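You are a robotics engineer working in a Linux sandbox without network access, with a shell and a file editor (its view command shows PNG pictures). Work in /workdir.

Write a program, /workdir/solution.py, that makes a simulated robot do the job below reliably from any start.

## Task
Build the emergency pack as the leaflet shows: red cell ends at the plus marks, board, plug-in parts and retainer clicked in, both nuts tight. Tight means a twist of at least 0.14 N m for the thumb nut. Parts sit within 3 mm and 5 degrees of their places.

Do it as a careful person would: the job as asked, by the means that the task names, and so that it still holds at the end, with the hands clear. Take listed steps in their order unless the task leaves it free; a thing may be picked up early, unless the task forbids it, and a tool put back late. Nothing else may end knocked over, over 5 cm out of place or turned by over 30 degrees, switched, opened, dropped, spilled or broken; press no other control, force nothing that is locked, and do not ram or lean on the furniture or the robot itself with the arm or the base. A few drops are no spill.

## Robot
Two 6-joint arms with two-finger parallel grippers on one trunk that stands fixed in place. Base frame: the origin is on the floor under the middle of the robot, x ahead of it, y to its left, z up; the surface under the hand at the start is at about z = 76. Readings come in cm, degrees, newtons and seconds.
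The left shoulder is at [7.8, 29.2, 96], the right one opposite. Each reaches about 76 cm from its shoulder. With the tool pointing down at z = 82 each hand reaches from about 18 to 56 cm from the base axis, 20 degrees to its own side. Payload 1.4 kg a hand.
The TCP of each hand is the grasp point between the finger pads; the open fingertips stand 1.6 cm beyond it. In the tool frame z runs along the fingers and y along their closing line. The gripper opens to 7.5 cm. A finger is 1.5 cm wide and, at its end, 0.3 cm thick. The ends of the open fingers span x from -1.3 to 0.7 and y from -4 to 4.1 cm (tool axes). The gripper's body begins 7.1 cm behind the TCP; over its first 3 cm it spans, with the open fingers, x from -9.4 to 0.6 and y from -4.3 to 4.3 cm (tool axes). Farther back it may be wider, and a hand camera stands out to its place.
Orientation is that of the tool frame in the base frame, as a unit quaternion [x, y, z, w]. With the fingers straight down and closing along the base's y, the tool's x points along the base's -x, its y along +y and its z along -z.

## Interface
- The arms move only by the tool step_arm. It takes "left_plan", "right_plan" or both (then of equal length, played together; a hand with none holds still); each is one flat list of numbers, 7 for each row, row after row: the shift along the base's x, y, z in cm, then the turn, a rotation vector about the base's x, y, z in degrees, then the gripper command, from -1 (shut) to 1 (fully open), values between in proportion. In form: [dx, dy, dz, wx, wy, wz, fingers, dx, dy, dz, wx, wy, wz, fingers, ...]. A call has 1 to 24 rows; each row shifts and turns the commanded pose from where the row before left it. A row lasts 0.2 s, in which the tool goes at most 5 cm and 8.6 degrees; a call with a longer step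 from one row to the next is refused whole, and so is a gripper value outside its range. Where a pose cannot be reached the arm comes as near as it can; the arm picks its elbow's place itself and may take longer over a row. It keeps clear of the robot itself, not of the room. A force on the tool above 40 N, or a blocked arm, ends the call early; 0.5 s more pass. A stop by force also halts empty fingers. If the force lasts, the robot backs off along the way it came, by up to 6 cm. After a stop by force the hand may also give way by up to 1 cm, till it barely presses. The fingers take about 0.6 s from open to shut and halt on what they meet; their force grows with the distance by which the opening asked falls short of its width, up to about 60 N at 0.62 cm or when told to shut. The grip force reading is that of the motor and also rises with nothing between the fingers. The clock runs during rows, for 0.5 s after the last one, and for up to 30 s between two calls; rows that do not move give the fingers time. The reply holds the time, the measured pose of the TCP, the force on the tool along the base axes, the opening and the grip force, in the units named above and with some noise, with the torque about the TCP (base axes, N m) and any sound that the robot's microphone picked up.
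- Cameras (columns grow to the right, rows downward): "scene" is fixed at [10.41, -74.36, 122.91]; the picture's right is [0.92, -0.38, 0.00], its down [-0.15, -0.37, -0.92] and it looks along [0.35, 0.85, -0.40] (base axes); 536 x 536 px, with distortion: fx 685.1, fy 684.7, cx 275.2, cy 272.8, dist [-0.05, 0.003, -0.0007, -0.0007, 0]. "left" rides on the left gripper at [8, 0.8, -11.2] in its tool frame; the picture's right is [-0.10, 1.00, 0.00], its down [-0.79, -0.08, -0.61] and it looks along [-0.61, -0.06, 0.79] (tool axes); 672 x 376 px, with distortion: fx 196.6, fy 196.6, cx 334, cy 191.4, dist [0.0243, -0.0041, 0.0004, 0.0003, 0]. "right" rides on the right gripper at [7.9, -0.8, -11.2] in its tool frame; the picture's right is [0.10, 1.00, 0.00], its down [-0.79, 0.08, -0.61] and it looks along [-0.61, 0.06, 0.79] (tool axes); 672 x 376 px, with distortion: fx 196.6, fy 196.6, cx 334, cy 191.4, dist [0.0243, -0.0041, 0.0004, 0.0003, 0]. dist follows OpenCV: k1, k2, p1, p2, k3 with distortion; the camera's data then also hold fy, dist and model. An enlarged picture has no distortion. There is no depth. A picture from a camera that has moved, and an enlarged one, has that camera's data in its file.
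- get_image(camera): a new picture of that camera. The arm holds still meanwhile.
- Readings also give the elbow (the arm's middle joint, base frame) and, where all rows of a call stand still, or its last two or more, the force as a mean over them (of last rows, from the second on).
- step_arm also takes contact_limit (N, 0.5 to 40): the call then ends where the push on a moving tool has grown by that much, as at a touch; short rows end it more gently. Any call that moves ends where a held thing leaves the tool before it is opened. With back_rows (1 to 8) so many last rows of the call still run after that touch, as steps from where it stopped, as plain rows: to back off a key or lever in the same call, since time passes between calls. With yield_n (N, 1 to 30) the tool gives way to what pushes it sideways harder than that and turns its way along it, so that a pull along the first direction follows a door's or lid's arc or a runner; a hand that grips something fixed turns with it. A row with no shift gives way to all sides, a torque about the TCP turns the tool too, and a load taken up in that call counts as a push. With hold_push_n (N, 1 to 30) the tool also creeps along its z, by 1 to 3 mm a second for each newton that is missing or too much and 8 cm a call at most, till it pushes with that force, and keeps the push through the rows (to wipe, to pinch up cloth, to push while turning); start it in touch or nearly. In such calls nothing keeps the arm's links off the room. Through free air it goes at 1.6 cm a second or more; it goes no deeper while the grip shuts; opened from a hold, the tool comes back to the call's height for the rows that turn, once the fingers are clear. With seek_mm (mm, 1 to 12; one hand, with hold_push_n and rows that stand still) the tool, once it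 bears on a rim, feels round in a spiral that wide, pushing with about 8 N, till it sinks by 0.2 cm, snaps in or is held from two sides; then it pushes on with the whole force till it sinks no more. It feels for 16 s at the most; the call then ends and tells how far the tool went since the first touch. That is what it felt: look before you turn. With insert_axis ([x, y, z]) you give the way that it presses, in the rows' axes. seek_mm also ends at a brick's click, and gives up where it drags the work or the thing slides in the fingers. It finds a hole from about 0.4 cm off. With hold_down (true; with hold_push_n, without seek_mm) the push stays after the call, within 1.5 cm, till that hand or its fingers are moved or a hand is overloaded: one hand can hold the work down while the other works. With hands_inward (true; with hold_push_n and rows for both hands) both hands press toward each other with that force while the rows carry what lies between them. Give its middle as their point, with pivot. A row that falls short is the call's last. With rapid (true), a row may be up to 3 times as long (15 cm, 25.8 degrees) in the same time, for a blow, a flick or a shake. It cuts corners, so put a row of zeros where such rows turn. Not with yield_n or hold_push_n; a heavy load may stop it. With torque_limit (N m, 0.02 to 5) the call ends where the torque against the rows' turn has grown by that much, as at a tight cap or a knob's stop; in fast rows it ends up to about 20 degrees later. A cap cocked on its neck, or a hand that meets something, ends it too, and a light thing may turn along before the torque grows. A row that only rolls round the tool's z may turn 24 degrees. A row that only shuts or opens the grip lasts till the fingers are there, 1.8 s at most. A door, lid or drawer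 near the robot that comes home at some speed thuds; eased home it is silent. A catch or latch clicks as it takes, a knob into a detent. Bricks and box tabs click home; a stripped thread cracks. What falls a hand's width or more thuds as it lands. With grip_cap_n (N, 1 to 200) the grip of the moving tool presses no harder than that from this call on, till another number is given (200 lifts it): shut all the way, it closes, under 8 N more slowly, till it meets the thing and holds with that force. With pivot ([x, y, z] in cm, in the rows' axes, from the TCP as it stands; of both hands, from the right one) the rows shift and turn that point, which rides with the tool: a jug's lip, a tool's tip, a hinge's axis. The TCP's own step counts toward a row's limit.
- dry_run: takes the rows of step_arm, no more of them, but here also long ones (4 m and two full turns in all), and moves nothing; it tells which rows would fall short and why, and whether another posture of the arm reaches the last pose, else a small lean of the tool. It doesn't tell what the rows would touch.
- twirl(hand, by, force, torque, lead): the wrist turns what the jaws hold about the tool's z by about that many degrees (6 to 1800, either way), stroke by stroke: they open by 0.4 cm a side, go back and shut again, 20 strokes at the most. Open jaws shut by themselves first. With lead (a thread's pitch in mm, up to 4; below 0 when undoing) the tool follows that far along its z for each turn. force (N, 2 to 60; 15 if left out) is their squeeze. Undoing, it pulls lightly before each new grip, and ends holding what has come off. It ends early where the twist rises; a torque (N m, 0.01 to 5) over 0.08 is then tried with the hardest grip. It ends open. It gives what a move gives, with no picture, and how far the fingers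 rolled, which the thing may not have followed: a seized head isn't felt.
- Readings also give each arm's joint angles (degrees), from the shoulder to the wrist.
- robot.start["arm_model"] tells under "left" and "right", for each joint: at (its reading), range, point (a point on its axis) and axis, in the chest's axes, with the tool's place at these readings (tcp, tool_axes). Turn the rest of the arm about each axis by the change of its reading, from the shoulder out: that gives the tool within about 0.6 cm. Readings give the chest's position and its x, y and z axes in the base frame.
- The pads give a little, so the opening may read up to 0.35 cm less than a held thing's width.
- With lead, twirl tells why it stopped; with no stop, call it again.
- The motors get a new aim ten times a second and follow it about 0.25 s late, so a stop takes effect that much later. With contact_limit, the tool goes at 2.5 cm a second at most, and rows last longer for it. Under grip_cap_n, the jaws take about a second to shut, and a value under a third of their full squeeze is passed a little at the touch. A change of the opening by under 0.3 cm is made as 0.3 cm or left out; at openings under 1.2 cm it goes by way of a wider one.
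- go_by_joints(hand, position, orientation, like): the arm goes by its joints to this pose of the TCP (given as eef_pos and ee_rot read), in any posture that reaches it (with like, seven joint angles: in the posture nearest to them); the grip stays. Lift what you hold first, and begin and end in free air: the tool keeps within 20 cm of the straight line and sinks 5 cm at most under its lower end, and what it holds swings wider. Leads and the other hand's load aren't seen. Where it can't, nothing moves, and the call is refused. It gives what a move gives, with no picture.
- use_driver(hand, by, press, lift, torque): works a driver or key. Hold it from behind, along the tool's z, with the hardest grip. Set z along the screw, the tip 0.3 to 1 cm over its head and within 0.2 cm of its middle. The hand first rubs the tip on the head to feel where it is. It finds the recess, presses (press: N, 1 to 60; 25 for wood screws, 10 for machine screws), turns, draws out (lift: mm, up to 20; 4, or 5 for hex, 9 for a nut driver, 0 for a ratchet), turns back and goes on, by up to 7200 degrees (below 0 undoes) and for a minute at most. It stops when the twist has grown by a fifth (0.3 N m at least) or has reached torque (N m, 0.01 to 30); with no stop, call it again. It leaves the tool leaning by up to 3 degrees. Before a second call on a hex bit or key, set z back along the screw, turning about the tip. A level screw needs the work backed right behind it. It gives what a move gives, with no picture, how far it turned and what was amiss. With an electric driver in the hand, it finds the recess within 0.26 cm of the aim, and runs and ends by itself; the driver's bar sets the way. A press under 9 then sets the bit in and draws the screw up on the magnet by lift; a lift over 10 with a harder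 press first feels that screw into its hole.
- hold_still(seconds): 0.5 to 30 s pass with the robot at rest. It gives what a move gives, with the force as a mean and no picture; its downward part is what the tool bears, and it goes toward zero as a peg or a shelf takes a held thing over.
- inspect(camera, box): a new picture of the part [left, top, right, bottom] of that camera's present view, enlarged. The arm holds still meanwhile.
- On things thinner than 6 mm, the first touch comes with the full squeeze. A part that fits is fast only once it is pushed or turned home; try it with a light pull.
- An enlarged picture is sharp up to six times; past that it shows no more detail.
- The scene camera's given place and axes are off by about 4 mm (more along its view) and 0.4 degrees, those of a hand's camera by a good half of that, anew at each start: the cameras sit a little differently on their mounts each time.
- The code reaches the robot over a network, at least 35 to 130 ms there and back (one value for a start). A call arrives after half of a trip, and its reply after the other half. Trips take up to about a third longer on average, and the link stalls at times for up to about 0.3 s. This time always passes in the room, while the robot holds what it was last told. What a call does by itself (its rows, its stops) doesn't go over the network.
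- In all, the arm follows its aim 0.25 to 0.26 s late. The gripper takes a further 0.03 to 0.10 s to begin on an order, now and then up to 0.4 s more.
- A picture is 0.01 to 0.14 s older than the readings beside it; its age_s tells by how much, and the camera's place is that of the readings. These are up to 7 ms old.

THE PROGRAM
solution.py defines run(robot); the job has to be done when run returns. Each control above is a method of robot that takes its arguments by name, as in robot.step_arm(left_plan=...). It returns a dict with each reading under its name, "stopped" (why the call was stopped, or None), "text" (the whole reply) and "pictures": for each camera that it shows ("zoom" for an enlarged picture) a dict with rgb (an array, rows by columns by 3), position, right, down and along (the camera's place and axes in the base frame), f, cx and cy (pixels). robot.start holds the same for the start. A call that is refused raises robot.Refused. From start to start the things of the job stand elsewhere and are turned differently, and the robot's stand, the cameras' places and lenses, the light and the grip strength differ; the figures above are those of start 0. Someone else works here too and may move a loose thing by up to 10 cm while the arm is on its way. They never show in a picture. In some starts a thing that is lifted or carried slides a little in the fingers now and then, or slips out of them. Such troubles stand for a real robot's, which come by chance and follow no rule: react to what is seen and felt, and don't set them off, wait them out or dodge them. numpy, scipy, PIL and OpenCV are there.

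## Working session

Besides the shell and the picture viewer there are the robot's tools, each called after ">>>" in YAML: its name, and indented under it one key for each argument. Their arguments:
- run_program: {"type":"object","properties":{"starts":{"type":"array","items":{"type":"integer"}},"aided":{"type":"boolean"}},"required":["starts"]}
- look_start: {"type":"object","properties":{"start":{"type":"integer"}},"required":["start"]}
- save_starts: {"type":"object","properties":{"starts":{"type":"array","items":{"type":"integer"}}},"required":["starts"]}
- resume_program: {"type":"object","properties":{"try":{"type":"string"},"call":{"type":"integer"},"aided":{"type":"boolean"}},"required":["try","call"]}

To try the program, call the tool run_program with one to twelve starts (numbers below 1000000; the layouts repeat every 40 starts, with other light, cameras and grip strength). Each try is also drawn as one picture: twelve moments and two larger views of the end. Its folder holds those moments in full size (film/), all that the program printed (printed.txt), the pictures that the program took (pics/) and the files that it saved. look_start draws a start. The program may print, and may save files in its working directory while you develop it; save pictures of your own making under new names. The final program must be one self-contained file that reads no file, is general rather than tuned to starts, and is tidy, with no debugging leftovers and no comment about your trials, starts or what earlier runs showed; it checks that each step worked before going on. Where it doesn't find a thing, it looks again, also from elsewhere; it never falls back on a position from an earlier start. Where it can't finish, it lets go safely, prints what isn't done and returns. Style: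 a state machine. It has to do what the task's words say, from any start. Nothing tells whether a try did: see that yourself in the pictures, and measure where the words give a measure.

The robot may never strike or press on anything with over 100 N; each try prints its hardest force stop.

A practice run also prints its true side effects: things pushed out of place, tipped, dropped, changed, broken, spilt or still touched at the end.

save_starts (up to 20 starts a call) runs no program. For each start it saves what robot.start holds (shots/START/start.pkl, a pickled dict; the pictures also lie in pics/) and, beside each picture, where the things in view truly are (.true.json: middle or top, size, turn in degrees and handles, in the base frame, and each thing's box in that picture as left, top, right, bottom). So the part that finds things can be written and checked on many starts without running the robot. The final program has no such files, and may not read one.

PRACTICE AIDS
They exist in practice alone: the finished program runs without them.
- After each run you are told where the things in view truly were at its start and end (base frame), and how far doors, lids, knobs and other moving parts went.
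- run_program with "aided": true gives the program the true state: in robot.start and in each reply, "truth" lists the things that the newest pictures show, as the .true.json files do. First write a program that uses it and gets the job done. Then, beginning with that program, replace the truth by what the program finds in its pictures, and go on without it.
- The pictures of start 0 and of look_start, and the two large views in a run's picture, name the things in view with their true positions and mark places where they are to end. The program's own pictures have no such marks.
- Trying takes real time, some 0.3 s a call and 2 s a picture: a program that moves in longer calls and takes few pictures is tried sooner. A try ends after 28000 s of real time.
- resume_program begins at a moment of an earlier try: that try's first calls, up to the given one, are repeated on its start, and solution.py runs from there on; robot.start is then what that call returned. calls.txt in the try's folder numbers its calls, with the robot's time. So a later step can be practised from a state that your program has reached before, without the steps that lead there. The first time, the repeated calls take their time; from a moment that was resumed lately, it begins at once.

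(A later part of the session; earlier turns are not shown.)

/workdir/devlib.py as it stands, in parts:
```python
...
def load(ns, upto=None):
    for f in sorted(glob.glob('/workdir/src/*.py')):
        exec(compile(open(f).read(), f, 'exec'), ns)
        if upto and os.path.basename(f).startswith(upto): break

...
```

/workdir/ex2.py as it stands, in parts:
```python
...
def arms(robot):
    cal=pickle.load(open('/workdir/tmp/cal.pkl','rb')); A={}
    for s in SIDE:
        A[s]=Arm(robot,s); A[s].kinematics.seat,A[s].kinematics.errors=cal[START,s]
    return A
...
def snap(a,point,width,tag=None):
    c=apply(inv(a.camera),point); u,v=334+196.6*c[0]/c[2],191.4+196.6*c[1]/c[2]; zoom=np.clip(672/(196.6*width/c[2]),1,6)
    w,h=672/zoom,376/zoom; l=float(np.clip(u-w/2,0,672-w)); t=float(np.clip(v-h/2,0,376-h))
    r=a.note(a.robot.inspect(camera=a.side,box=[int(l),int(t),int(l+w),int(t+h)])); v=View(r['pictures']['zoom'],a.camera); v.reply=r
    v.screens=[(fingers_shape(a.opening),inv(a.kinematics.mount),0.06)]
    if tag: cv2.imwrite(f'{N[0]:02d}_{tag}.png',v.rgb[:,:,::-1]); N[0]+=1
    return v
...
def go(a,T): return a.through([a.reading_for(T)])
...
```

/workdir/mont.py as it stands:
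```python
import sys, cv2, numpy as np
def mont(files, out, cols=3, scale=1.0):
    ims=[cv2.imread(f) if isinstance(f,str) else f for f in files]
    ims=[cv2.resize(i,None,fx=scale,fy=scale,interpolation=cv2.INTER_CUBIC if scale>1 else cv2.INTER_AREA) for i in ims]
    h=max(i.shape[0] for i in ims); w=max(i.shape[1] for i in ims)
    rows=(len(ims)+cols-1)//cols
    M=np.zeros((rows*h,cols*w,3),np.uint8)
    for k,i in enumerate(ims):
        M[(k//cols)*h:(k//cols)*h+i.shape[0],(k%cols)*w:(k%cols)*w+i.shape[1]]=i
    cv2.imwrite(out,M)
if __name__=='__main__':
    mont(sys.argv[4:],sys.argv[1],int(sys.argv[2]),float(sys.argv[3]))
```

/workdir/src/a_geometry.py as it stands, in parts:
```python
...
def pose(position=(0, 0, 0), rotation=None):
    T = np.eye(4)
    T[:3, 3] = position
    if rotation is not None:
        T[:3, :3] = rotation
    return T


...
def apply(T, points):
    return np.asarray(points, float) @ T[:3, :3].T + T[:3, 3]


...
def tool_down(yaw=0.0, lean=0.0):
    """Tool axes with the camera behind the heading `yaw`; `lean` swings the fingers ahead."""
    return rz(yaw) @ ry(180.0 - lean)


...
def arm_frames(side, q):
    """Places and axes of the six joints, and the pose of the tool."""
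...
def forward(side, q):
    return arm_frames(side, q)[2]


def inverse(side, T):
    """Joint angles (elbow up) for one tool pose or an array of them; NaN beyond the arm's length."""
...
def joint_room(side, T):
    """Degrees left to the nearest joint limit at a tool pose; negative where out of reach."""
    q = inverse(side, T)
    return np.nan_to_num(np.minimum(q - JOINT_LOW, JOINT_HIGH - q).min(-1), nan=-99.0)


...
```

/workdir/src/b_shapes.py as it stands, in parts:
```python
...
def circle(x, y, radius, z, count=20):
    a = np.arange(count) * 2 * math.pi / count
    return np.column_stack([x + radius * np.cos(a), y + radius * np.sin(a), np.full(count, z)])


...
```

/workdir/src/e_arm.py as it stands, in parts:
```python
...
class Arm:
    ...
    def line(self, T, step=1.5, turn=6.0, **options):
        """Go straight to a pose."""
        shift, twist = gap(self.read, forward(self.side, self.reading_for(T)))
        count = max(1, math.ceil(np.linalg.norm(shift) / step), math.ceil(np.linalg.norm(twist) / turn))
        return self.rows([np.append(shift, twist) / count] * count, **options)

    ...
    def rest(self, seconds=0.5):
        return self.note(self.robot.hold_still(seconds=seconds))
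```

```bash
cd /workdir && cut -c1-250 runs/008_start0/printed.txt
```

```text
go: p [ 30.19 -50.22  88.21] err [ 0.19 -0.22  0.21] [ 0.04 -0.08  0.12] F [-1.   0.4  1.1] o 7.49
line: p [ 29.75 -49.94  81.94] err [-0.25  0.06 -0.06] [0.04 0.03 0.14] F [-0.2 -0.4  1.3] o 7.49
 again: p [ 30.05 -49.93  81.83] err [ 0.05  0.07 -0.17] [0.08 0.08 0.15] F [-0.8  0.4  0.4] o 7.49
 again: p [ 30.02 -49.98  81.9 ] err [ 0.02  0.02 -0.1 ] [-0.17  0.26 -0.28] F [-0.1 -1.3 -0.7] o 7.49
 again: p [ 29.93 -50.    82.05] err [-0.07  0.    0.05] [-0.09 -0.11 -0.23] F [ 1.  -0.8 -0.5] o 7.49
 again: p [ 30.04 -49.95  82.1 ] err [0.04 0.05 0.1 ] [-0.09 -0.11  0.03] F [-0.5 -0.4 -0.1] o 7.49
 small0: p [ 30.08 -49.98  82.11] err [0.06 0.04 0.04] [-0.09 -0.22  0.23] F [-1.7 -0.2 -0.3] o 7.49
 small0: p [ 30.03 -50.04  82.06] err [ 0.01 -0.02 -0.  ] [0.14 0.11 0.12] F [-1.1  0.9  1.1] o 7.49
 small0: p [ 30.01 -50.06  82.06] err [-0.01 -0.04 -0.  ] [0.14 0.11 0.12] F [ 0.5  0.  -0.1] o 7.49
 small1: p [ 29.97 -50.07  82.04] err [-0.05 -0.01 -0.06] [ 0.05  0.26 -0.04] F [-0.3  0.6 -0.1] o 7.49
 small1: p [ 29.99 -50.09  82.02] err [-0.04 -0.02 -0.08] [-0.2  -0.11 -0.03] F [ 1.6 -2.1 -0.7] o 7.49
 small1: p [ 29.98 -50.04  81.99] err [-0.05  0.02 -0.11] [-0.15 -0.03 -0.08] F [ 1.2 -1.  -0.8] o 7.49
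 small2: p [ 30.22 -50.03  82.15] err [ 0.06 -0.05  0.12] [-0.2  -0.11  0.03] F [-1.2 -0.9 -1.4] o 7.49
 small2: p [ 30.21 -50.03  82.14] err [ 0.05 -0.06  0.11] [ 0.15  0.11 -0.23] F [0.1 1.4 0.6] o 7.49
 small2: p [ 30.13 -49.88  81.97] err [-0.03  0.09 -0.06] [ 0.2   0.19 -0.08] F [-1.   0.   1.4] o 7.49
 small3: p [ 29.99 -49.9   81.98] err [-0.04  0.14 -0.06] [-0.07 -0.09 -0.11] F [ 2.  -1.4 -0.2] o 7.49
 small3: p [ 30.   -50.19  82.09] err [-0.03 -0.15  0.06] [-0.09 -0.11  0.35] F [-0.9  1.4  0.4] o 7.49
 small3: p [ 30.08 -50.08  82.01] err [ 0.06 -0.05 -0.02] [ 0.05  0.14 -0.2 ] F [-1.9  1.7  0.9] o 7.49
hover: p [ 30.   -50.01  78.03] err [-0.   -0.01  0.03] [ 0.26  0.11 -0.23] F [ 0.26 -0.12  0.03] o 0.0
 down: p [ 29.95 -49.97  77.97] err [-0.05  0.03 -0.03] [ 0.37  0.22 -0.14] F [0.19 0.09 0.35] o 0.0 
 down: p [ 29.98 -49.98  77.8 ] err [-0.02  0.02 -0.2 ] [ 0.37  0.22 -0.2 ] F [-1.47  1.08  0.86] o 0.0 
 down: p [ 29.98 -50.01  77.66] err [-0.02 -0.01 -0.34] [ 0.37  0.11 -0.22] F [0.17 0.07 0.78] o 0.0 
 down: p [ 30.   -50.03  77.52] err [ 0.   -0.03 -0.48] [ 0.33  0.06 -0.24] F [ 2.19 -0.49  4.64] o 0.0 
 down: p [ 30.   -50.02  77.51] err [ 0.   -0.02 -0.49] [ 0.42  0.18 -0.28] F [-1.05  0.95  5.51] o 0.0 
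 down: p [ 29.99 -50.01  77.47] err [-0.01 -0.01 -0.53] [ 0.39  0.13 -0.33] F [ 2.17 -0.53 11.84] o 0.0 
 down: p [ 29.96 -49.99  77.45] err [-0.04  0.01 -0.55] [ 0.39  0.13 -0.33] F [ 2.63 -0.5  14.5 ] o 0.0 
 down: p [ 29.95 -50.    77.42] err [-0.05 -0.   -0.58] [ 0.39  0.24 -0.36] F [ 0.77  1.12 16.24] o 0.0 
 down: p [ 29.93 -50.01  77.4 ] err [-0.07 -0.01 -0.6 ] [ 0.4   0.36 -0.37] F [ 1.28  1.44 19.15] o 0.0 
 down: p [ 29.9  -50.03  77.39] err [-0.1  -0.03 -0.61] [ 0.29  0.47 -0.43] F [ 2.26  1.21 24.04] o 0.0 
 down: p [ 29.73 -49.93  77.27] err [-0.27  0.07 -0.73] [ 0.42  0.92 -0.43] F [ 2.22  1.26 26.48] o 0.0 
 down: p [ 29.72 -49.89  77.2 ] err [-0.28  0.11 -0.8 ] [ 0.54  1.15 -0.43] F [ 1.44  1.38 28.57] o 0.0 
up: p [ 29.84 -49.98  77.98] err [-0.16  0.02 -0.02] [ 0.01  0.4  -0.41] F [ 0.9 -0.8 -0.7] o 0.0 
contact2: p [ 29.95 -49.98  77.86] err [-0.05  0.02 -0.14] [ 0.05  0.14 -0.09] F [ 1.4 -0.6  0.7] o 0.0 stopped in row 8 (right hand): the force on the tool changed by as much as was asked; the commanded pose now lies on the row's line, as far along 
 zero: p [ 29.95 -49.98  77.86] err [-0.05  0.02 -0.14] [ 0.14  0.27 -0.07] F [ 0.86 -1.01 -0.46] o 0.0 
 +0.5: p [ 29.97 -50.03  78.32] err [-0.03 -0.03  0.32] [-0.06  0.14 -0.06] F [-0.2  0.4 -1.2] o 0.0 
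contact5: p [ 29.88 -50.02  77.58] err [-0.12 -0.02 -0.42] [-0.06  0.14  0.03] F [-0.8 -0.5  0.6] o 0.0 stopped in row 11 (right hand): the force on the tool changed by as much as was asked; the commanded pose now lies on the row's line, as far along
 zero: p [ 29.89 -50.02  77.57] err [-0.11 -0.02 -0.43] [-0.06  0.14  0.04] F [-0.09 -0.07  1.3 ] o 0.0 
 +0.5: p [ 29.83 -50.    78.02] err [-0.17  0.    0.02] [-0.07  0.15  0.23] F [ 0.8  0.3 -2.1] o 0.0 
contact12: p [ 30.12 -50.09  77.54] err [ 0.12 -0.09 -0.46] [ 0.05  0.14 -0.06] F [ 2.2 -1.7  2.2] o 0.0 stopped in row 11 (right hand): the force on the tool changed by as much as was asked; the commanded pose now lies on the row's line, as far alon
 zero: p [ 30.13 -50.09  77.54] err [ 0.13 -0.09 -0.46] [ 0.05  0.14 -0.07] F [ 1.3  -0.46  2.32] o 0.0 
 +0.5: p [ 30.07 -50.06  77.89] err [ 0.07 -0.06 -0.11] [ 0.14  0.27 -0.  ] F [-0.2  0.2 -0.5] o 0.0 
push20: p [ 29.86 -50.06  77.37] err [-0.14 -0.06 -0.63] [-0.05  0.48 -0.2 ] F [ 1.17  1.02 19.21] o 0.0 
 zero: p [ 29.86 -50.06  77.37] err [-0.14 -0.06 -0.63] [-0.05  0.48 -0.2 ] F [ 1.47  0.68 21.61] o 0.0 
 +0.5: p [ 29.89 -50.08  77.47] err [-0.11 -0.08 -0.53] [-0.11  0.41 -0.19] F [ 2.2 -0.4 10.2] o 0.0 
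go: p [ 42.13 -45.01  88.  ] err [ 0.13 -0.01  0.  ] [ 0.27 -0.   -0.25] F [-1.3  0.2 -0.5] o 0.0
line: p [ 41.79 -44.98  81.91] err [-0.21  0.02 -0.09] [-0.05  0.05  0.16] F [1.8 0.4 0.3] o 0.0
 again: p [ 42.01 -45.02  81.99] err [ 0.01 -0.02 -0.01] [-0.21  0.08  0.26] F [-2.  -0.2  0.1] o 0.0
 again: p [ 42.14 -45.01  82.08] err [ 0.14 -0.01  0.08] [0.14 0.19 0.05] F [-1.9 -0.1  0.6] o 0.0
 again: p [ 41.91 -44.99  81.9 ] err [-0.09  0.01 -0.1 ] [ 0.07 -0.05 -0.21] F [ 3.6 -1.1 -1.2] o 0.0
 again: p [ 41.96 -44.98  82.02] err [-0.04  0.02  0.02] [-0.11  0.14 -0.09] F [-0.6  0.2 -0.8] o 0.0
 small0: p [ 41.78 -44.98  81.87] err [ 0.01  0.04 -0.01] [-0.09  0.22 -0.05] F [ 0.9 -0.2  0.4] o 0.0
 small0: p [ 41.75 -45.05  81.88] err [-0.01 -0.03  0.01] [ 0.04 -0.29 -0.21] F [ 3.5 -1.7 -1.4] o 0.0
 small0: p [ 41.86 -45.08  81.96] err [ 0.09 -0.06  0.09] [ 0.06 -0.22  0.18] F [ 2.2  0.2 -0.3] o 0.0
 small1: p [ 41.67 -45.05  81.83] err [-0.03  0.02 -0.01] [0.07 0.27 0.16] F [-1.8  0.6 -0.1] o 0.0
 small1: p [ 41.65 -45.05  81.78] err [-0.04  0.02 -0.06] [-0.02 -0.04  0.24] F [-0.5  0.4 -0.5] o 0.0
 small1: p [ 41.77 -45.09  81.91] err [ 0.08 -0.02  0.07] [-0.12 -0.27 -0.3 ] F [-1.3  0.6  1. ] o 0.0
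 small2: p [ 41.8  -44.9   81.85] err [0.07 0.07 0.02] [-0.02  0.2   0.  ] F [-0.8 -0.1 -0.2] o 0.0
 small2: p [ 41.63 -44.96  81.74] err [-0.1   0.01 -0.1 ] [0.29 0.15 0.21] F [ 1.6 -0.3 -0.7] o 0.0
 small2: p [ 41.81 -44.93  81.84] err [0.08 0.04 0.01] [-0.08 -0.11  0.  ] F [-0.8  0.   0.1] o 0.0
 small3: p [ 41.91 -45.03  81.94] err [0.04 0.   0.08] [-0.1  -0.18 -0.21] F [-2.   0.5  0.1] o 0.0
 small3: p [ 41.97 -45.05  81.87] err [ 0.09 -0.02  0.01] [-0.05  0.05 -0.25] F [-0.3  1.6 -0.2] o 0.0
 small3: p [ 41.72 -45.04  81.77] err [-0.15  0.   -0.1 ] [0.2  0.09 0.21] F [ 1.8  0.4 -0.7] o 0.0
hover: p [ 42.11 -45.12  77.95] err [ 0.11 -0.12 -0.05] [ 0.17 -0.07 -0.3 ] F [0.25 0.08 0.21] o 0.0
 down: p [ 42.12 -45.12  77.8 ] err [ 0.12 -0.12 -0.2 ] [ 0.15 -0.15 -0.34] F [ 0.1  -0.47  0.69] o 0.0 
 down: p [ 42.13 -45.13  77.69] err [ 0.13 -0.13 -0.31] [ 0.17 -0.07 -0.3 ] F [-0.35  0.17  0.69] o 0.0 
 down: p [ 42.13 -45.13  77.57] err [ 0.13 -0.13 -0.43] [ 0.17 -0.07 -0.3 ] F [0.16 0.61 0.88] o 0.0 
 down: p [ 42.14 -45.13  77.49] err [ 0.14 -0.13 -0.51] [ 0.15 -0.15 -0.45] F [-0.36  0.1   2.73] o 0.0 
 down: p [ 42.15 -45.13  77.43] err [ 0.15 -0.13 -0.57] [ 0.15 -0.15 -0.35] F [1.83 0.25 5.65] o 0.0 
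 down: p [ 42.14 -45.13  77.39] err [ 0.14 -0.13 -0.61] [ 0.12 -0.23 -0.34] F [1.36 1.29 8.76] o 0.0 
 down: p [ 42.07 -45.17  77.36] err [ 0.07 -0.17 -0.64] [-0.08 -0.11 -0.51] F [ 0.49  1.21 10.18] o 0.0 
 down: p [ 42.06 -45.17  77.33] err [ 0.06 -0.17 -0.67] [-0.08 -0.11 -0.47] F [ 0.21  2.66 13.31] o 0.0 
 down: p [ 42.05 -45.18  77.3 ] err [ 0.05 -0.18 -0.7 ] [-0.14 -0.02 -0.51] F [-2.03  2.87 15.06] o 0.0 
 down: p [ 42.07 -45.18  77.27] err [ 0.07 -0.18 -0.73] [-0.11  0.14 -0.51] F [-2.05  3.08 19.05] o 0.0 
 down: p [ 42.06 -45.18  77.24] err [ 0.06 -0.18 -0.76] [-0.11  0.14 -0.5 ] F [-1.43  3.42 21.65] o 0.0 
 down: p [ 42.04 -45.18  77.22] err [ 0.04 -0.18 -0.78] [-0.27  0.17 -0.51] F [-1.49  3.63 23.52] o 0.0 
up: p [ 42.06 -45.16  77.76] err [ 0.06 -0.16 -0.24] [-0.2   0.09 -0.45] F [ 1.   0.5 -0.6] o 0.0 
contact2: p [ 42.07 -44.96  77.5 ] err [ 0.07  0.04 -0.5 ] [ 0.33 -0.1   0.25] F [0.  0.5 0.2] o 0.0 stopped in row 12 (right hand): the force on the tool changed by as much as was asked; the commanded pose now lies on the row's line, as far along as
 zero: p [ 42.07 -44.96  77.49] err [ 0.07  0.04 -0.51] [ 0.33 -0.1   0.25] F [-0.56  0.17  0.  ] o 0.0 
 +0.5: p [ 42.01 -44.94  77.86] err [ 0.01  0.06 -0.14] [ 0.33 -0.1   0.2 ] F [ 1.  -0.6 -1.5] o 0.0 
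contact5: p [ 42.02 -45.11  77.5 ] err [ 0.02 -0.11 -0.5 ] [-0.09 -0.35 -0.21] F [-0.1  0.6  2.2] o 0.0 stopped in row 11 (right hand): the force on the tool changed by as much as was asked; the commanded pose now lies on the row's line, as far along
 zero: p [ 42.02 -45.11  77.5 ] err [ 0.02 -0.11 -0.5 ] [-0.09 -0.35 -0.21] F [0.17 0.17 1.48] o 0.0 
 +0.5: p [ 41.99 -45.11  77.83] err [-0.01 -0.11 -0.17] [-0.06 -0.27 -0.05] F [ 0.  -0.3 -1.8] o 0.0 
contact12: p [ 42.   -45.01  77.46] err [ 0.   -0.01 -0.54] [-0.21  0.08  0.01] F [ 0.3 -0.2  2.6] o 0.0 stopped in row 13 (right hand): the force on the tool changed by as much as was asked; the commanded pose now lies on the row's line, as far alon
 zero: p [ 42.   -45.01  77.45] err [ 0.   -0.01 -0.55] [-0.21  0.08  0.01] F [0.21 0.37 2.07] o 0.0 
 +0.5: p [ 41.95 -45.04  77.76] err [-0.05 -0.04 -0.24] [-0.36  0.11 -0.06] F [ 2.2 -0.3 -2.5] o 0.0 
push20: p [ 41.84 -45.09  77.28] err [-0.16 -0.09 -0.72] [-0.77  0.52 -0.01] F [-1.77  3.   18.35] o 0.0 
 zero: p [ 41.85 -45.09  77.28] err [-0.15 -0.09 -0.72] [-0.77  0.52 -0.01] F [-1.52  3.23 19.57] o 0.0 
 +0.5: p [ 41.91 -45.1   77.38] err [-0.09 -0.1  -0.62] [-0.81  0.37 -0.01] F [-0.9  3.6 11.9] o 0.0 
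```

```bash
cd /workdir && cat > solution.py <<'EOF'
import sys; sys.path.insert(0,'/workdir')
from ex2 import *
def run(robot):
    A=arms(robot); a=A['right']; rng=np.random.default_rng(0); log=[]
    cmd=a.read.copy()
    def rows(qs):
        nonlocal cmd
        R=[]
        for q in qs: P=forward('right',q); R.append(np.concatenate(gap(cmd,P))); cmd=P
        q0=a.q.copy(); a.rows(R); log.append((len(qs),q0,np.array(qs[-1]),a.q.copy()))
    q0=inverse('right',cmd); q=inverse('right',pose([38,-20,86],tool_down(30)))
    rows([q0+(q-q0)*f for f in np.arange(1,13)/12])
    for k in range(60):
        q=q+rng.normal(size=6)*rng.choice([.1,.2,.5]); rows([q])
    for k in range(30):
        q0=q; q=q+rng.normal(size=6)*rng.choice([.1,.2,.5]); rows([q0+(q-q0)*f for f in (1/3,2/3,1)])
    for k in range(10):
        q=q+rng.normal(size=6)*.3; rows([q]); q0=a.q.copy(); a.rest(1.0); log.append((0,q0,q,a.q.copy()))
    pickle.dump(log,open('log.pkl','wb'))
EOF
cat > tmp/j1.py <<'EOF'
import pickle,numpy as np,cv2,sys
L=[pickle.load(open(f'/workdir/runs/009_start{s}/log.pkl','rb')) for s in (0,12)]
im=np.full((600,1800,3),255,np.uint8)
for r,log in enumerate(L):
  for j in range(6):
    cx,cy=150+300*j,150+300*r
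    for g in (-1,-.5,0,.5,1): cv2.line(im,(cx+int(g*130),cy-140),(cx+int(g*130),cy+140),(220,220,220)); 
    for g in (-.4,-.2,0,.2,.4): cv2.line(im,(cx-140,cy+int(g*330)),(cx+140,cy+int(g*330)),(220,220,220) if g else (150,150,150))
    for n,q0,c,q1 in log[1:]:
        cv2.circle(im,(cx+int(np.clip(c[j]-q0[j],-1.1,1.1)*130),cy-int(np.clip(c[j]-q1[j],-.44,.44)*330)),3,{1:(255,0,0),3:(0,0,255),0:(0,160,0)}[n],-1)
cv2.imwrite('/workdir/tmp/a.png',im)
EOF
```

```text
(no output)
```

>>> run_program:
  starts: [0,12]

```text
start 0: the program ran to its end; ended at 113 s after 111 calls; force stops 0; side effects: none; picture: runs/009_start0/film.png
truly, at the start (base frame, cm): pack case middle [39.2, 5.8, 78.5], turned -90.0 degrees; battery cell middle [28.8, -13.8, 77.0], turned -136.0 degrees; battery cell middle [32.8, -20.2, 77.3], turned 76.0 degrees; battery cell middle [47.4, -28.1, 76.7], turned -54.0 degrees; pack cover middle [23.3, 9.3, 77.3], turned 94.0 degrees; control board middle [51.4, -9.4, 77.0], turned 81.0 degrees; fuse carrier middle [46.2, 42.2, 77.1], turned -42.0 degrees; current selector middle [24.9, 32.3, 76.6], turned 60.0 degrees; test button middle [51.8, 4.7, 76.5], turned -12.0 degrees; lamp terminal middle [30.6, 19.8, 76.5], turned -35.0 degrees; mains terminal middle [29.5, 31.7, 76.5], turned -156.0 degrees; cell retainer middle [38.3, 32.8, 77.5], turned 163.0 degrees; thumb nut middle [31.4, -0.1, 76.6], turned -91.0 degrees; thumb nut middle [22.3, -11.1, 76.6], turned -122.0 degrees; cell rest middle [29.9, -22.1, 76.8], turned -81.0 degrees; kitting block middle [43.8, 35.4, 76.6], turned -117.0 degrees
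truly, at the end (base frame, cm): pack case middle [39.2, 5.8, 78.5], turned -90.0 degrees; battery cell middle [28.8, -13.8, 77.0], turned -136.0 degrees; battery cell middle [32.8, -20.2, 77.3], turned 76.0 degrees; battery cell middle [47.4, -28.1, 76.7], turned -54.0 degrees; pack cover middle [23.3, 9.3, 77.3], turned 94.0 degrees; control board middle [51.4, -9.4, 77.0], turned 81.0 degrees; fuse carrier middle [46.2, 42.2, 77.1], turned -42.0 degrees; current selector middle [24.9, 32.3, 76.6], turned 60.0 degrees; test button middle [51.8, 4.7, 76.5], turned -12.0 degrees; lamp terminal middle [30.6, 19.8, 76.5], turned -35.0 degrees; mains terminal middle [29.5, 31.7, 76.5], turned -156.0 degrees; cell retainer middle [38.3, 32.8, 77.5], turned 163.0 degrees; thumb nut middle [31.4, -0.1, 76.6], turned -91.0 degrees; thumb nut middle [22.3, -11.1, 76.6], turned -122.0 degrees; cell rest middle [29.9, -22.1, 76.8], turned -81.0 degrees; kitting block middle [43.8, 35.4, 76.6], turned -117.0 degrees

start 12: the program ran to its end; ended at 107 s after 111 calls; force stops 0; side effects: none; picture: runs/009_start12/film.png
truly, at the start (base frame, cm): pack case middle [45.2, 7.0, 78.5], turned -90.0 degrees; battery cell middle [42.2, -17.3, 77.5], turned -89.0 degrees; battery cell middle [34.9, -20.6, 76.7], turned -76.0 degrees; battery cell middle [41.0, -33.5, 76.7], turned 106.0 degrees; pack cover middle [31.4, 7.5, 77.3], turned -64.0 degrees; control board middle [56.0, -25.7, 77.0], turned 25.0 degrees; fuse carrier middle [35.7, 25.0, 76.5], turned 22.0 degrees; current selector middle [50.7, 15.7, 76.6], turned 90.0 degrees; test button middle [47.4, 32.8, 77.1], turned 23.0 degrees; lamp terminal middle [52.9, 49.6, 77.1], turned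 125.0 degrees; mains terminal middle [29.7, 26.7, 76.5], turned 141.0 degrees; cell retainer middle [39.5, 36.1, 77.5], turned 116.0 degrees; thumb nut middle [28.6, -14.8, 76.6], turned -124.0 degrees; thumb nut middle [28.7, -24.5, 76.6], turned 61.0 degrees; cell rest middle [42.2, -21.4, 76.8], turned -89.0 degrees; kitting block middle [46.9, 40.3, 76.6], turned -94.0 degrees
truly, at the end (base frame, cm): pack case middle [45.2, 7.0, 78.5], turned -90.0 degrees; battery cell middle [42.2, -17.3, 77.5], turned -89.0 degrees; battery cell middle [34.9, -20.6, 76.7], turned -76.0 degrees; battery cell middle [41.0, -33.5, 76.7], turned 106.0 degrees; pack cover middle [31.4, 7.5, 77.3], turned -64.0 degrees; control board middle [56.0, -25.7, 77.0], turned 25.0 degrees; fuse carrier middle [35.7, 25.0, 76.5], turned 22.0 degrees; current selector middle [50.7, 15.7, 76.6], turned 90.0 degrees; test button middle [47.4, 32.8, 77.1], turned 23.0 degrees; lamp terminal middle [52.9, 49.6, 77.1], turned 125.0 degrees; mains terminal middle [29.7, 26.7, 76.5], turned 141.0 degrees; cell retainer middle [39.5, 36.1, 77.5], turned 116.0 degrees; thumb nut middle [28.6, -14.8, 76.6], turned -124.0 degrees; thumb nut middle [28.7, -24.5, 76.6], turned 61.0 degrees; cell rest middle [42.2, -21.4, 76.8], turned -89.0 degrees; kitting block middle [46.9, 40.3, 76.6], turned -94.0 degrees
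```

```bash
cd /workdir && ./py tmp/j1.py
```

```text
(no output)
```

View /workdir/tmp/a.png

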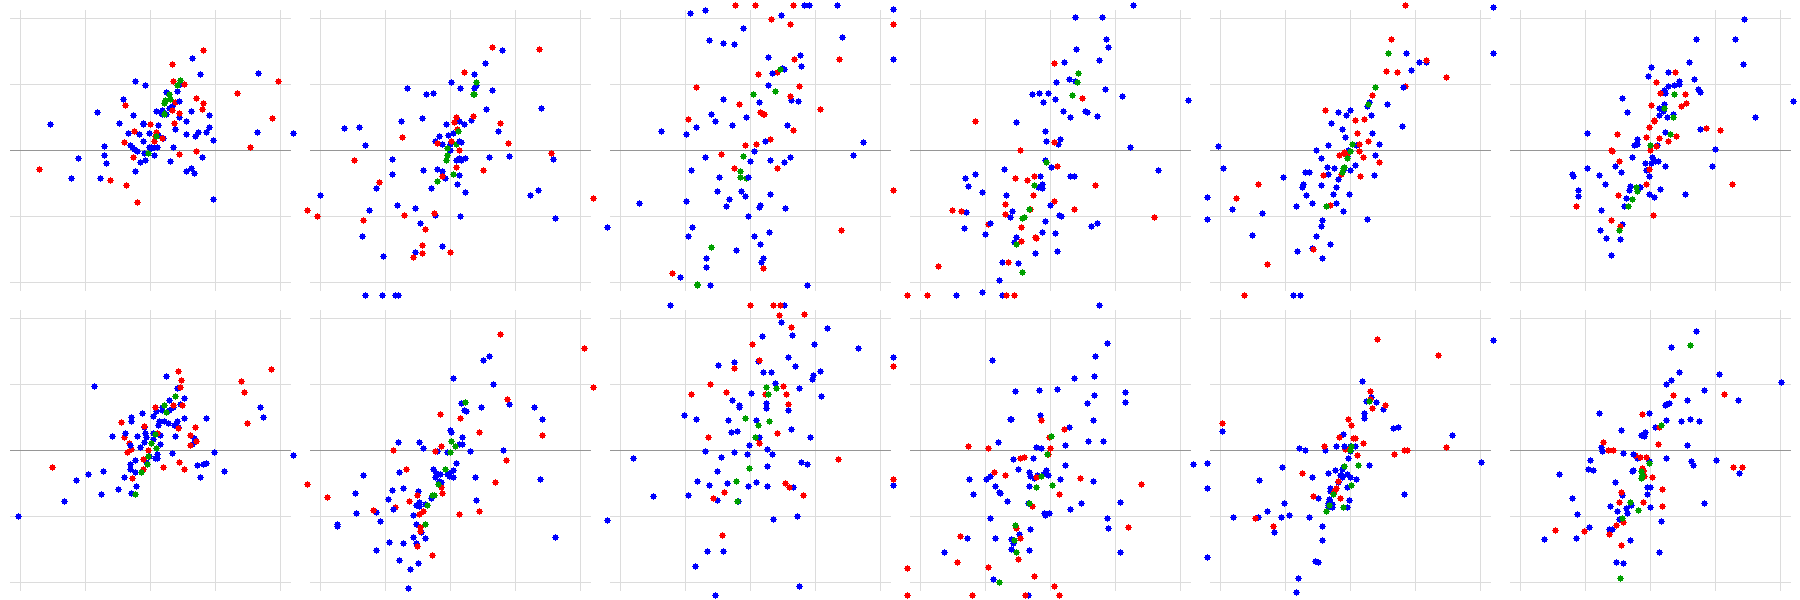

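```bash
cd /workdir && cat > tmp/j2.py <<'EOF'
from metro import *
log=pickle.load(open('/workdir/runs/009_start0/log.pkl','rb'))
pc=log[0][2]
for n,q0,c,q1 in log[1:26]:
    print(n,'dcmd',c-pc,'moved',q1-q0,'err',c-q1,gap(forward('right',q1),forward('right',c))[0]); pc=c
for s in (0,12):
    log=pickle.load(open(f'/workdir/runs/009_start{s}/log.pkl','rb'))
    E=np.array([np.concatenate(gap(forward('right',q1),forward('right',c))) for n,q0,c,q1 in log]); print(E.mean(0),E.std(0),[np.corrcoef(E[1:90,k],E[:89,k])[0,1].round(2) for k in range(6)])
EOF
./py tmp/j2.py
```

```text
1 dcmd [ 0.03 -0.03  0.13  0.02 -0.11  0.07] moved [ 0.04 -0.04  0.25 -0.1  -0.12  0.04] err [ 0.13  0.23 -0.17  0.06 -0.11 -0.02] [-0.    0.11 -0.07]
1 dcmd [ 0.19 -0.14 -0.25 -0.12  0.01 -0.47] moved [ 0.04  0.06 -0.49  0.18 -0.21 -0.54] err [ 0.28  0.03  0.07 -0.25  0.12  0.05] [ 0.02  0.15 -0.06]
1 dcmd [-0.04 -0.25 -0.15 -0.11 -0.06  0.08] moved [ 0.03 -0.32  0.05 -0.3   0.04  0.03] err [ 0.2   0.1  -0.12 -0.06  0.02  0.1 ] [ 0.04  0.14 -0.02]
1 dcmd [-0.03  0.27 -0.13  0.07  0.18  0.02] moved [ 0.17  0.31 -0.13  0.06  0.21 -0.06] err [ 0.01  0.06 -0.12 -0.05 -0.02  0.17] [0.07 0.05 0.01]
1 dcmd [-0.37 -0.46 -0.23  0.11 -0.5  -0.1 ] moved [-0.37  0.04 -0.78  0.36 -0.44 -0.04] err [ 0.01 -0.45  0.43 -0.31 -0.08  0.11] [-0.05  0.02  0.08]
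1 dcmd [ 0.05  0.02  0.04 -0.07 -0.01  0.08] moved [-0.01  0.08 -0.1   0.14 -0.01 -0.01] err [ 0.08 -0.5   0.56 -0.51 -0.09  0.2 ] [-0.05  0.07  0.05]
1 dcmd [ 0.15 -0.13  0.15  0.13  0.08  0.03] moved [ 0.13 -0.44  0.37 -0.03  0.12  0.02] err [ 0.1  -0.18  0.34 -0.34 -0.13  0.21] [-0.06  0.1  -0.04]
1 dcmd [ 0.73  0.98  0.9   0.66  0.18 -0.6 ] moved [ 0.77  0.82  0.81  0.55  0.09 -0.32] err [ 0.06 -0.03  0.43 -0.23 -0.05 -0.08] [-0.15 -0.01 -0.14]
1 dcmd [-0.    0.33 -0.64  0.2   0.21  0.35] moved [ 0.04  0.32 -0.37 -0.06  0.12  0.41] err [ 0.01 -0.02  0.15  0.03  0.05 -0.14] [-0.08 -0.05 -0.03]
1 dcmd [-0.07 -0.04 -0.12  0.17 -0.05  0.03] moved [-0.14 -0.09  0.3  -0.11 -0.12 -0.14] err [ 0.08  0.02 -0.26  0.31  0.12  0.03] [0.02 0.02 0.1 ]
1 dcmd [-0.13  0.79  0.66  0.32 -1.1   0.03] moved [-0.04  1.02  0.14  0.61 -0.92  0.04] err [-0.01 -0.21  0.26  0.01 -0.06  0.02] [-0.11 -0.03  0.03]
1 dcmd [ 0.5  -0.31  0.91 -0.66 -0.33  0.47] moved [ 0.64 -0.2   0.89 -0.46  0.18  0.53] err [-0.15 -0.32  0.28 -0.19 -0.57 -0.05] [-0.05  0.06  0.06]
1 dcmd [ 0.02  1.    0.09 -0.32 -0.19 -0.55] moved [-0.13  0.8   0.22 -0.25 -0.5  -0.51] err [ 0.   -0.12  0.15 -0.26 -0.26 -0.08] [ 0.02  0.08 -0.01]
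1 dcmd [ 0.32  0.29  0.65 -0.38  0.84 -0.14] moved [ 0.2   0.08  0.81 -0.52  0.32 -0.16] err [ 0.12  0.09 -0.02 -0.11  0.27 -0.07] [ 0.04 -0.   -0.05]
1 dcmd [ 0.31 -0.09 -0.15  0.05  0.21  0.03] moved [ 0.38  0.01 -0.01 -0.21  0.23  0.03] err [ 0.06 -0.   -0.15  0.15  0.24 -0.06] [ 0.05 -0.03  0.06]
1 dcmd [-0.67 -0.7   0.25  0.49 -0.08 -0.54] moved [-0.53 -0.77  0.43  0.12  0.05 -0.53] err [-0.08  0.07 -0.33  0.52  0.11 -0.08] [-0.   -0.09  0.12]
1 dcmd [ 0.44 -0.64 -0.36  0.31 -1.13  0.19] moved [ 0.31 -0.45 -0.74  0.89 -1.03  0.17] err [ 0.04 -0.12  0.06 -0.06  0.01 -0.05] [0.01 0.02 0.04]
1 dcmd [ 0.05 -0.04  0.1   0.35 -0.38  0.71] moved [-0.02 -0.04  0.19  0.17 -0.26  0.32] err [ 0.12 -0.12 -0.03  0.12 -0.1   0.34] [-0.05  0.11  0.08]
1 dcmd [0.07 0.08 0.12 0.08 0.08 0.01] moved [ 0.13 -0.11  0.43 -0.21 -0.02  0.13] err [ 0.06  0.08 -0.34  0.4  -0.    0.22] [-0.    0.06  0.1 ]
1 dcmd [-0.01 -0.08 -0.14  0.03 -0.06 -0.1 ] moved [-0.07 -0.02 -0.22  0.24  0.01 -0.07] err [ 0.12  0.02 -0.26  0.19 -0.06  0.18] [0.03 0.12 0.09]
1 dcmd [-0.21  0.05  0.07  0.26 -0.    0.21] moved [-0.14 -0.02 -0.02  0.14 -0.13  0.33] err [ 0.05  0.09 -0.17  0.31  0.06  0.07] [-0.05 -0.    0.04]
1 dcmd [ 0.23 -0.47  0.25  0.07  0.08  0.07] moved [ 0.19 -0.47  0.25  0.1   0.   -0.06] err [ 0.09  0.09 -0.18  0.28  0.15  0.2 ] [-0.03  0.01  0.04]
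1 dcmd [ 0.04  0.03 -0.04 -0.19 -0.01 -0.08] moved [-0.05  0.25 -0.54  0.29 -0.    0.06] err [ 0.18 -0.13  0.32 -0.2   0.14  0.06] [-0.1   0.03 -0.05]
1 dcmd [-0.03  0.01 -0.08 -0.05 -0.   -0.15] moved [ 0.02  0.08 -0.17  0.09 -0.    0.02] err [ 0.13 -0.2   0.41 -0.34  0.14 -0.11] [-0.06 -0.   -0.05]
1 dcmd [ 0.03 -0.01 -0.12 -0.24  0.05 -0.03] moved [ 0.19 -0.15  0.21 -0.51  0.26 -0.12] err [-0.04 -0.06  0.08 -0.07 -0.08 -0.02] [-0. -0.  0.]
[-0.01  0.05 -0.    0.05 -0.05  0.05] [0.06 0.05 0.06 0.17 0.17 0.16] [np.float64(0.29), np.float64(0.39), np.float64(0.48), np.float64(0.51), np.float64(0.52), np.float64(0.39)]
[-0.    0.04  0.01  0.09 -0.08  0.09] [0.05 0.05 0.06 0.14 0.15 0.18] [np.float64(0.38), np.float64(0.32), np.float64(0.43), np.float64(0.28), np.float64(0.42), np.float64(0.48)]
```

```bash
cd /workdir && cat > solution.py <<'EOF'
import sys; sys.path.insert(0,'/workdir')
from ex2 import *
np.set_printoptions(precision=3)
def run(robot):
    A=arms(robot); a=A['right']; rng=np.random.default_rng(0); log=[]
    cmd=a.read.copy()
    def rows(Ps):
        nonlocal cmd
        R=[]
        for P in Ps: R.append(np.concatenate(gap(cmd,P))*(P is not cmd)); cmd=P
        q0=a.q.copy(); a.rows(R); return np.concatenate(gap(a.read,cmd)),q0,inverse('right',cmd),a.q.copy()
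    q0=inverse('right',cmd); q=inverse('right',pose([38,-20,86],tool_down(30)))
    rows([forward('right',q0+(q-q0)*f) for f in np.arange(1,13)/12])
    for name,turn,zeros in (('shift',0,0),('shift+1',0,1),('shift+2',0,2),('both+1',.2,1),('both+2',.2,2)):
        E=[]
        for k in range(16):
            P=pose(cmd[:3,3]+rng.normal(size=3)*.12,rot(rng.normal(size=3)*turn)@cmd[:3,:3]); r=rows([P]*(1+zeros)); E.append(r[0]); log.append((1+zeros,*r[1:]))
        print(name,np.mean(E,0),np.std(E,0))
    pickle.dump(log,open('log.pkl','wb'))
EOF
```

```text
(no output)
```

>>> run_program:
  starts: [0]

```text
start 0: the program ran to its end; ended at 88 s after 81 calls; force stops 0; side effects: none; picture: runs/010_start0/film.png
truly, at the start (base frame, cm): pack case middle [39.2, 5.8, 78.5], turned -90.0 degrees; battery cell middle [28.8, -13.8, 77.0], turned -136.0 degrees; battery cell middle [32.8, -20.2, 77.3], turned 76.0 degrees; battery cell middle [47.4, -28.1, 76.7], turned -54.0 degrees; pack cover middle [23.3, 9.3, 77.3], turned 94.0 degrees; control board middle [51.4, -9.4, 77.0], turned 81.0 degrees; fuse carrier middle [46.2, 42.2, 77.1], turned -42.0 degrees; current selector middle [24.9, 32.3, 76.6], turned 60.0 degrees; test button middle [51.8, 4.7, 76.5], turned -12.0 degrees; lamp terminal middle [30.6, 19.8, 76.5], turned -35.0 degrees; mains terminal middle [29.5, 31.7, 76.5], turned -156.0 degrees; cell retainer middle [38.3, 32.8, 77.5], turned 163.0 degrees; thumb nut middle [31.4, -0.1, 76.6], turned -91.0 degrees; thumb nut middle [22.3, -11.1, 76.6], turned -122.0 degrees; cell rest middle [29.9, -22.1, 76.8], turned -81.0 degrees; kitting block middle [43.8, 35.4, 76.6], turned -117.0 degrees
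truly, at the end (base frame, cm): pack case middle [39.2, 5.8, 78.5], turned -90.0 degrees; battery cell middle [28.8, -13.8, 77.0], turned -136.0 degrees; battery cell middle [32.8, -20.2, 77.3], turned 76.0 degrees; battery cell middle [47.4, -28.1, 76.7], turned -54.0 degrees; pack cover middle [23.3, 9.3, 77.3], turned 94.0 degrees; control board middle [51.4, -9.4, 77.0], turned 81.0 degrees; fuse carrier middle [46.2, 42.2, 77.1], turned -42.0 degrees; current selector middle [24.9, 32.3, 76.6], turned 60.0 degrees; test button middle [51.8, 4.7, 76.5], turned -12.0 degrees; lamp terminal middle [30.6, 19.8, 76.5], turned -35.0 degrees; mains terminal middle [29.5, 31.7, 76.5], turned -156.0 degrees; cell retainer middle [38.3, 32.8, 77.5], turned 163.0 degrees; thumb nut middle [31.4, -0.1, 76.6], turned -91.0 degrees; thumb nut middle [22.3, -11.1, 76.6], turned -122.0 degrees; cell rest middle [29.9, -22.1, 76.8], turned -81.0 degrees; kitting block middle [43.8, 35.4, 76.6], turned -117.0 degrees
shift [-0.02   0.037  0.011  0.009  0.077  0.095] [0.043 0.039 0.079 0.05  0.113 0.1  ]
shift+1 [-0.053  0.002  0.034  0.01   0.018  0.079] [0.049 0.038 0.075 0.029 0.101 0.077]
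shift+2 [-0.062  0.033 -0.009  0.021  0.117  0.122] [0.034 0.036 0.051 0.059 0.094 0.088]
both+1 [-0.022 -0.007 -0.029  0.005 -0.023  0.053] [0.058 0.06  0.049 0.216 0.139 0.123]
both+2 [-0.024  0.048 -0.024 -0.003 -0.05   0.063] [0.043 0.029 0.055 0.183 0.207 0.142]
```

```bash
cd /workdir && df -h . | tail -1 && cat > solution.py <<'EOF'
import sys; sys.path.insert(0,'/workdir')
from ex2 import *
def run(robot):
    A=arms(robot); a=A['right']; b=A['left']; rng=np.random.default_rng(0); log=[]
    go(b,pose([25,44,98],tool_down())); go(a,pose([34,-20,88],tool_down(20)))
    shown=0
    while len(log)<420:
        T=pose([rng.uniform(10,30),rng.uniform(-55,15),rng.uniform(77.5,92)],tool_down(rng.uniform(-180,180),rng.choice([0,rng.uniform(-45,55)])))
        if joint_room('right',T)<2: continue
        q=inverse('right',T); P=[forward('right',a.q+(q-a.q)*f) for f in np.arange(13)/12]
        plan=[float(v) for u,w in zip(P,P[1:]) for v in (*np.concatenate(gap(u,w)),0)]
        try: r=robot.dry_run(right_plan=plan)
        except robot.Refused as e: print(e); continue
        log.append((P,r['text']))
        if shown<4 and 'short' in r['text']: print(r['text'][:500],[k for k in r]); shown+=1
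    pickle.dump(log,open('log.pkl','wb'))
    go(a,pose([36,-8,90],tool_down(0))); go(b,pose([34,22,94],tool_down(-90,35))); b.rest()
    snap(b,apply(a.pose,[2,0,-10]),40,'hand'); go(b,pose([25,44,98],tool_down())); snap(b,apply(b.pose,[0,0,10]),400,'w')
EOF
```

```text
/dev/vda        252G  2.3G   79G   3% /
```

>>> run_program:
  starts: [16]

```text
start 16: the program crashed; ended at 60 s after 426 calls; force stops 0; side effects: none; picture: runs/011_start16/film.png
truly, at the start (base frame, cm): pack case middle [35.0, -3.0, 78.5], turned -90.0 degrees; battery cell middle [29.0, -22.5, 76.7], turned 169.0 degrees; battery cell middle [30.4, -34.5, 77.5], turned -101.0 degrees; battery cell middle [26.5, -42.0, 77.1], turned 152.0 degrees; pack cover middle [22.7, -2.1, 77.3], turned -90.0 degrees; control board middle [43.0, -30.8, 77.0], turned -68.0 degrees; fuse carrier middle [19.4, 22.4, 76.5], turned 157.0 degrees; current selector middle [42.9, 4.2, 76.6], turned -47.0 degrees; test button middle [40.7, 9.8, 76.5], turned -124.0 degrees; lamp terminal middle [40.4, 31.6, 77.1], turned -8.0 degrees; mains terminal middle [28.7, -4.9, 76.5], turned -43.0 degrees; cell retainer middle [34.9, 17.6, 77.5], turned -120.0 degrees; thumb nut middle [34.3, -23.2, 76.6], turned 98.0 degrees; cell rest middle [30.4, -34.5, 76.8], turned -101.0 degrees; kitting block middle [34.8, 26.7, 76.6], turned -74.0 degrees; leaflet middle [63.0, -4.0, 89.3], turned -100.0 degrees
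truly, at the end (base frame, cm): pack case middle [35.0, -3.0, 78.5], turned -90.0 degrees; battery cell middle [29.0, -22.5, 76.7], turned 169.0 degrees; battery cell middle [30.4, -34.5, 77.5], turned -101.0 degrees; battery cell middle [26.5, -42.0, 77.1], turned 152.0 degrees; pack cover middle [22.7, -2.1, 77.3], turned -90.0 degrees; control board middle [43.0, -30.8, 77.0], turned -68.0 degrees; fuse carrier middle [19.4, 22.4, 76.5], turned 157.0 degrees; current selector middle [42.9, 4.2, 76.6], turned -47.0 degrees; test button middle [40.7, 9.8, 76.5], turned -124.0 degrees; lamp terminal middle [40.4, 31.6, 77.1], turned -8.0 degrees; mains terminal middle [28.7, -4.9, 76.5], turned -43.0 degrees; cell retainer middle [34.9, 17.6, 77.5], turned -120.0 degrees; thumb nut middle [34.3, -23.2, 76.6], turned 98.0 degrees; kitting block middle [34.8, 26.7, 76.6], turned -74.0 degrees; leaflet middle [63.0, -4.0, 89.3], turned -100.0 degrees; cell rest middle [30.4, -34.5, 76.8], turned -101.0 degrees
right hand would fall short: row 9, 10, 11, 12 (row 9: the arm would meet the robot's body; short by 3.2 cm and 5.0 degrees; no clear posture reaches the last pose from here) ['stopped', 'text', 'right hand would fall short', 'pictures']
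right hand would fall short: row 11, 12 (row 11: the arm would meet the robot's body; short by 0.8 cm and 1.0 degrees; no clear posture reaches the last pose from here) ['stopped', 'text', 'right hand would fall short', 'pictures']
right hand would fall short: row 11, 12 (row 11: the arm would meet the robot's body; short by 0.4 cm and 0.0 degrees; no clear posture reaches the last pose from here) ['stopped', 'text', 'right hand would fall short', 'pictures']
right hand would fall short: row 9, 10, 11, 12 (row 9: the arm would meet the robot's body; short by 1.5 cm and 9.0 degrees; no clear posture reaches the last pose from here) ['stopped', 'text', 'right hand would fall short', 'pictures']
Traceback (most recent call last):
  File "solution.py", line 18, in run
    snap(b,apply(a.pose,[2,0,-10]),40,'hand'); go(b,pose([25,44,98],tool_down())); snap(b,apply(b.pose,[0,0,10]),400,'w')
    ~~~~^^^^^^^^^^^^^^^^^^^^^^^^^^^^^^^^^^^^^
  File "/workdir/ex2.py", line 19, in snap
    r=a.note(a.robot.inspect(camera=a.side,box=[int(l),int(t),int(l+w),int(t+h)])); v=View(r['pictures']['zoom'],a.camera); v.reply=r
  File "/workdir/src/e_arm.py", line 50, in note
    self.read = pose(reply[self.side + "_eef_pos"], Rotation.from_quat(reply[self.side + "_ee_rot"]).as_matrix())
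                     ~~~~~^^^^^^^^^^^^^^^^^^^^^^^^
KeyError: 'left_eef_pos'
```

View /workdir/runs/011_start16/00_hand.png

```text
The path /workdir/runs/011_start16/00_hand.png does not exist. Please provide a valid path.
```

```bash
cd /workdir && sed -i 's/r=a.note(a.robot.inspect(camera=a.side,box=\[int(l),int(t),int(l+w),int(t+h)\]))/r=a.robot.inspect(camera=a.side,box=[int(l),int(t),int(l+w),int(t+h)])/' ex2.py && cat > tmp/b1.py <<'EOF'
from metro import *
import re
log=pickle.load(open('runs/011_start16/log.pkl','rb'))
import itertools
cube=lambda x,y,z:np.array(list(itertools.product(x,y,z)),float)
H=np.vstack([cube((6.5,9.5),(-2.3,.7),(-12.7,-9.7)),cube((-9.4,.6),(-4.3,4.3),(-7.1,-10.1)),cube((-.45,.62),(-2,2),(1.6,)),cube((-8,-1),(-3.5,3.5),(-14,-19))])
ok=[];bad=[];other=set()
for P,t in log:
    m=re.search(r'\(row (\d+): ([^;]*);',t); k=int(m.group(1)) if m else 13
    if m and 'body' not in m.group(2): other.add(m.group(2)); continue
    def pts(T):
        p=arm_frames('right',inverse('right',T))[0]; return np.vstack([apply(T,H),p[3],p[4]])
    ok+=[pts(T) for T in P[:k]]
    if m: bad.append(pts(P[k]))
ok=np.array(ok); bad=np.array(bad); print(len(ok),len(bad),other)
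O=ok[:,:-2].reshape(-1,3)
print('min x of free hand points by |y| (cols) and z (rows)'); ys=np.arange(-60,20,5); print('    ',ys)
for z in range(76,108,4): print(z,np.array([round(O[(abs(O[:,1]-y-2.5)<2.5)&(abs(O[:,2]-z-2)<2),0].min(initial=99),1) for y in ys]))
B=np.array([b[b[:,0].argmin()] for b in bad]); print(B[np.argsort(-B[:,0])[:15]].round(1))
EOF
./py tmp/b1.py
```

```text
4973 171 set()
min x of free hand points by |y| (cols) and z (rows)
     [-60 -55 -50 -45 -40 -35 -30 -25 -20 -15 -10  -5   0   5  10  15]
76 [14.2  9.2 11.3 13.7 18.2 17.6 18.9 19.  16.6 17.4 18.2 21.3 19.4 18.2 19.2 99. ]
80 [11.9 12.1 10.3 18.3 17.6 16.8 17.9 18.3 17.8 17.7 18.4 17.9 17.2 19.1 19.6 99. ]
84 [ 0.5  3.8  1.  14.4 14.6 13.5 11.6  9.2  6.3  6.8  9.4  9.9 10.8 11.5 14.5 30.1]
88 [-0.5  2.9  0.   8.6  7.4 10.7 11.8  9.   7.8  8.2 11.5  9.9  5.2  7.1 12.7 10.8]
92 [-0.3  0.1  5.9  4.8  7.4 12.  12.   7.3 -0.2  2.8  4.1  5.8 -1.3  1.1  0.3 10.1]
96 [-1.9 -1.5  2.2  4.4  6.1 10.2 11.8  8.4 -1.3  3.   2.2  3.5  1.9  4.7  3.5  5.6]
100 [ 2.   1.2  2.2  5.9  6.1  9.7  8.6  7.4  6.1  5.9  2.2  4.4 -0.8  0.4  3.5  5.6]
104 [ 2.   1.2  3.7  7.3 10.9  9.7  9.4  7.4  6.1  5.2  3.8  4.7 -2.2 -0.9  4.   5.9]
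[[ 17.3   1.9  96.6]
 [ 17.2   1.4  90.1]
 [ 17.1   7.   88.2]
 [ 17.1  13.1  86. ]
 [ 17.1   6.4  87.4]
 [ 17.   -8.3  86.7]
 [ 16.9 -25.3  92. ]
 [ 16.8  -2.9  85.9]
 [ 16.7   3.4  85.9]
 [ 16.6   6.8  87.2]
 [ 16.4  12.3  99.2]
 [ 16.3 -22.9  90.1]
 [ 16.2 -24.9  92.5]
 [ 16.2  -9.6  85.4]
 [ 16.2 -25.1  91.2]]
```

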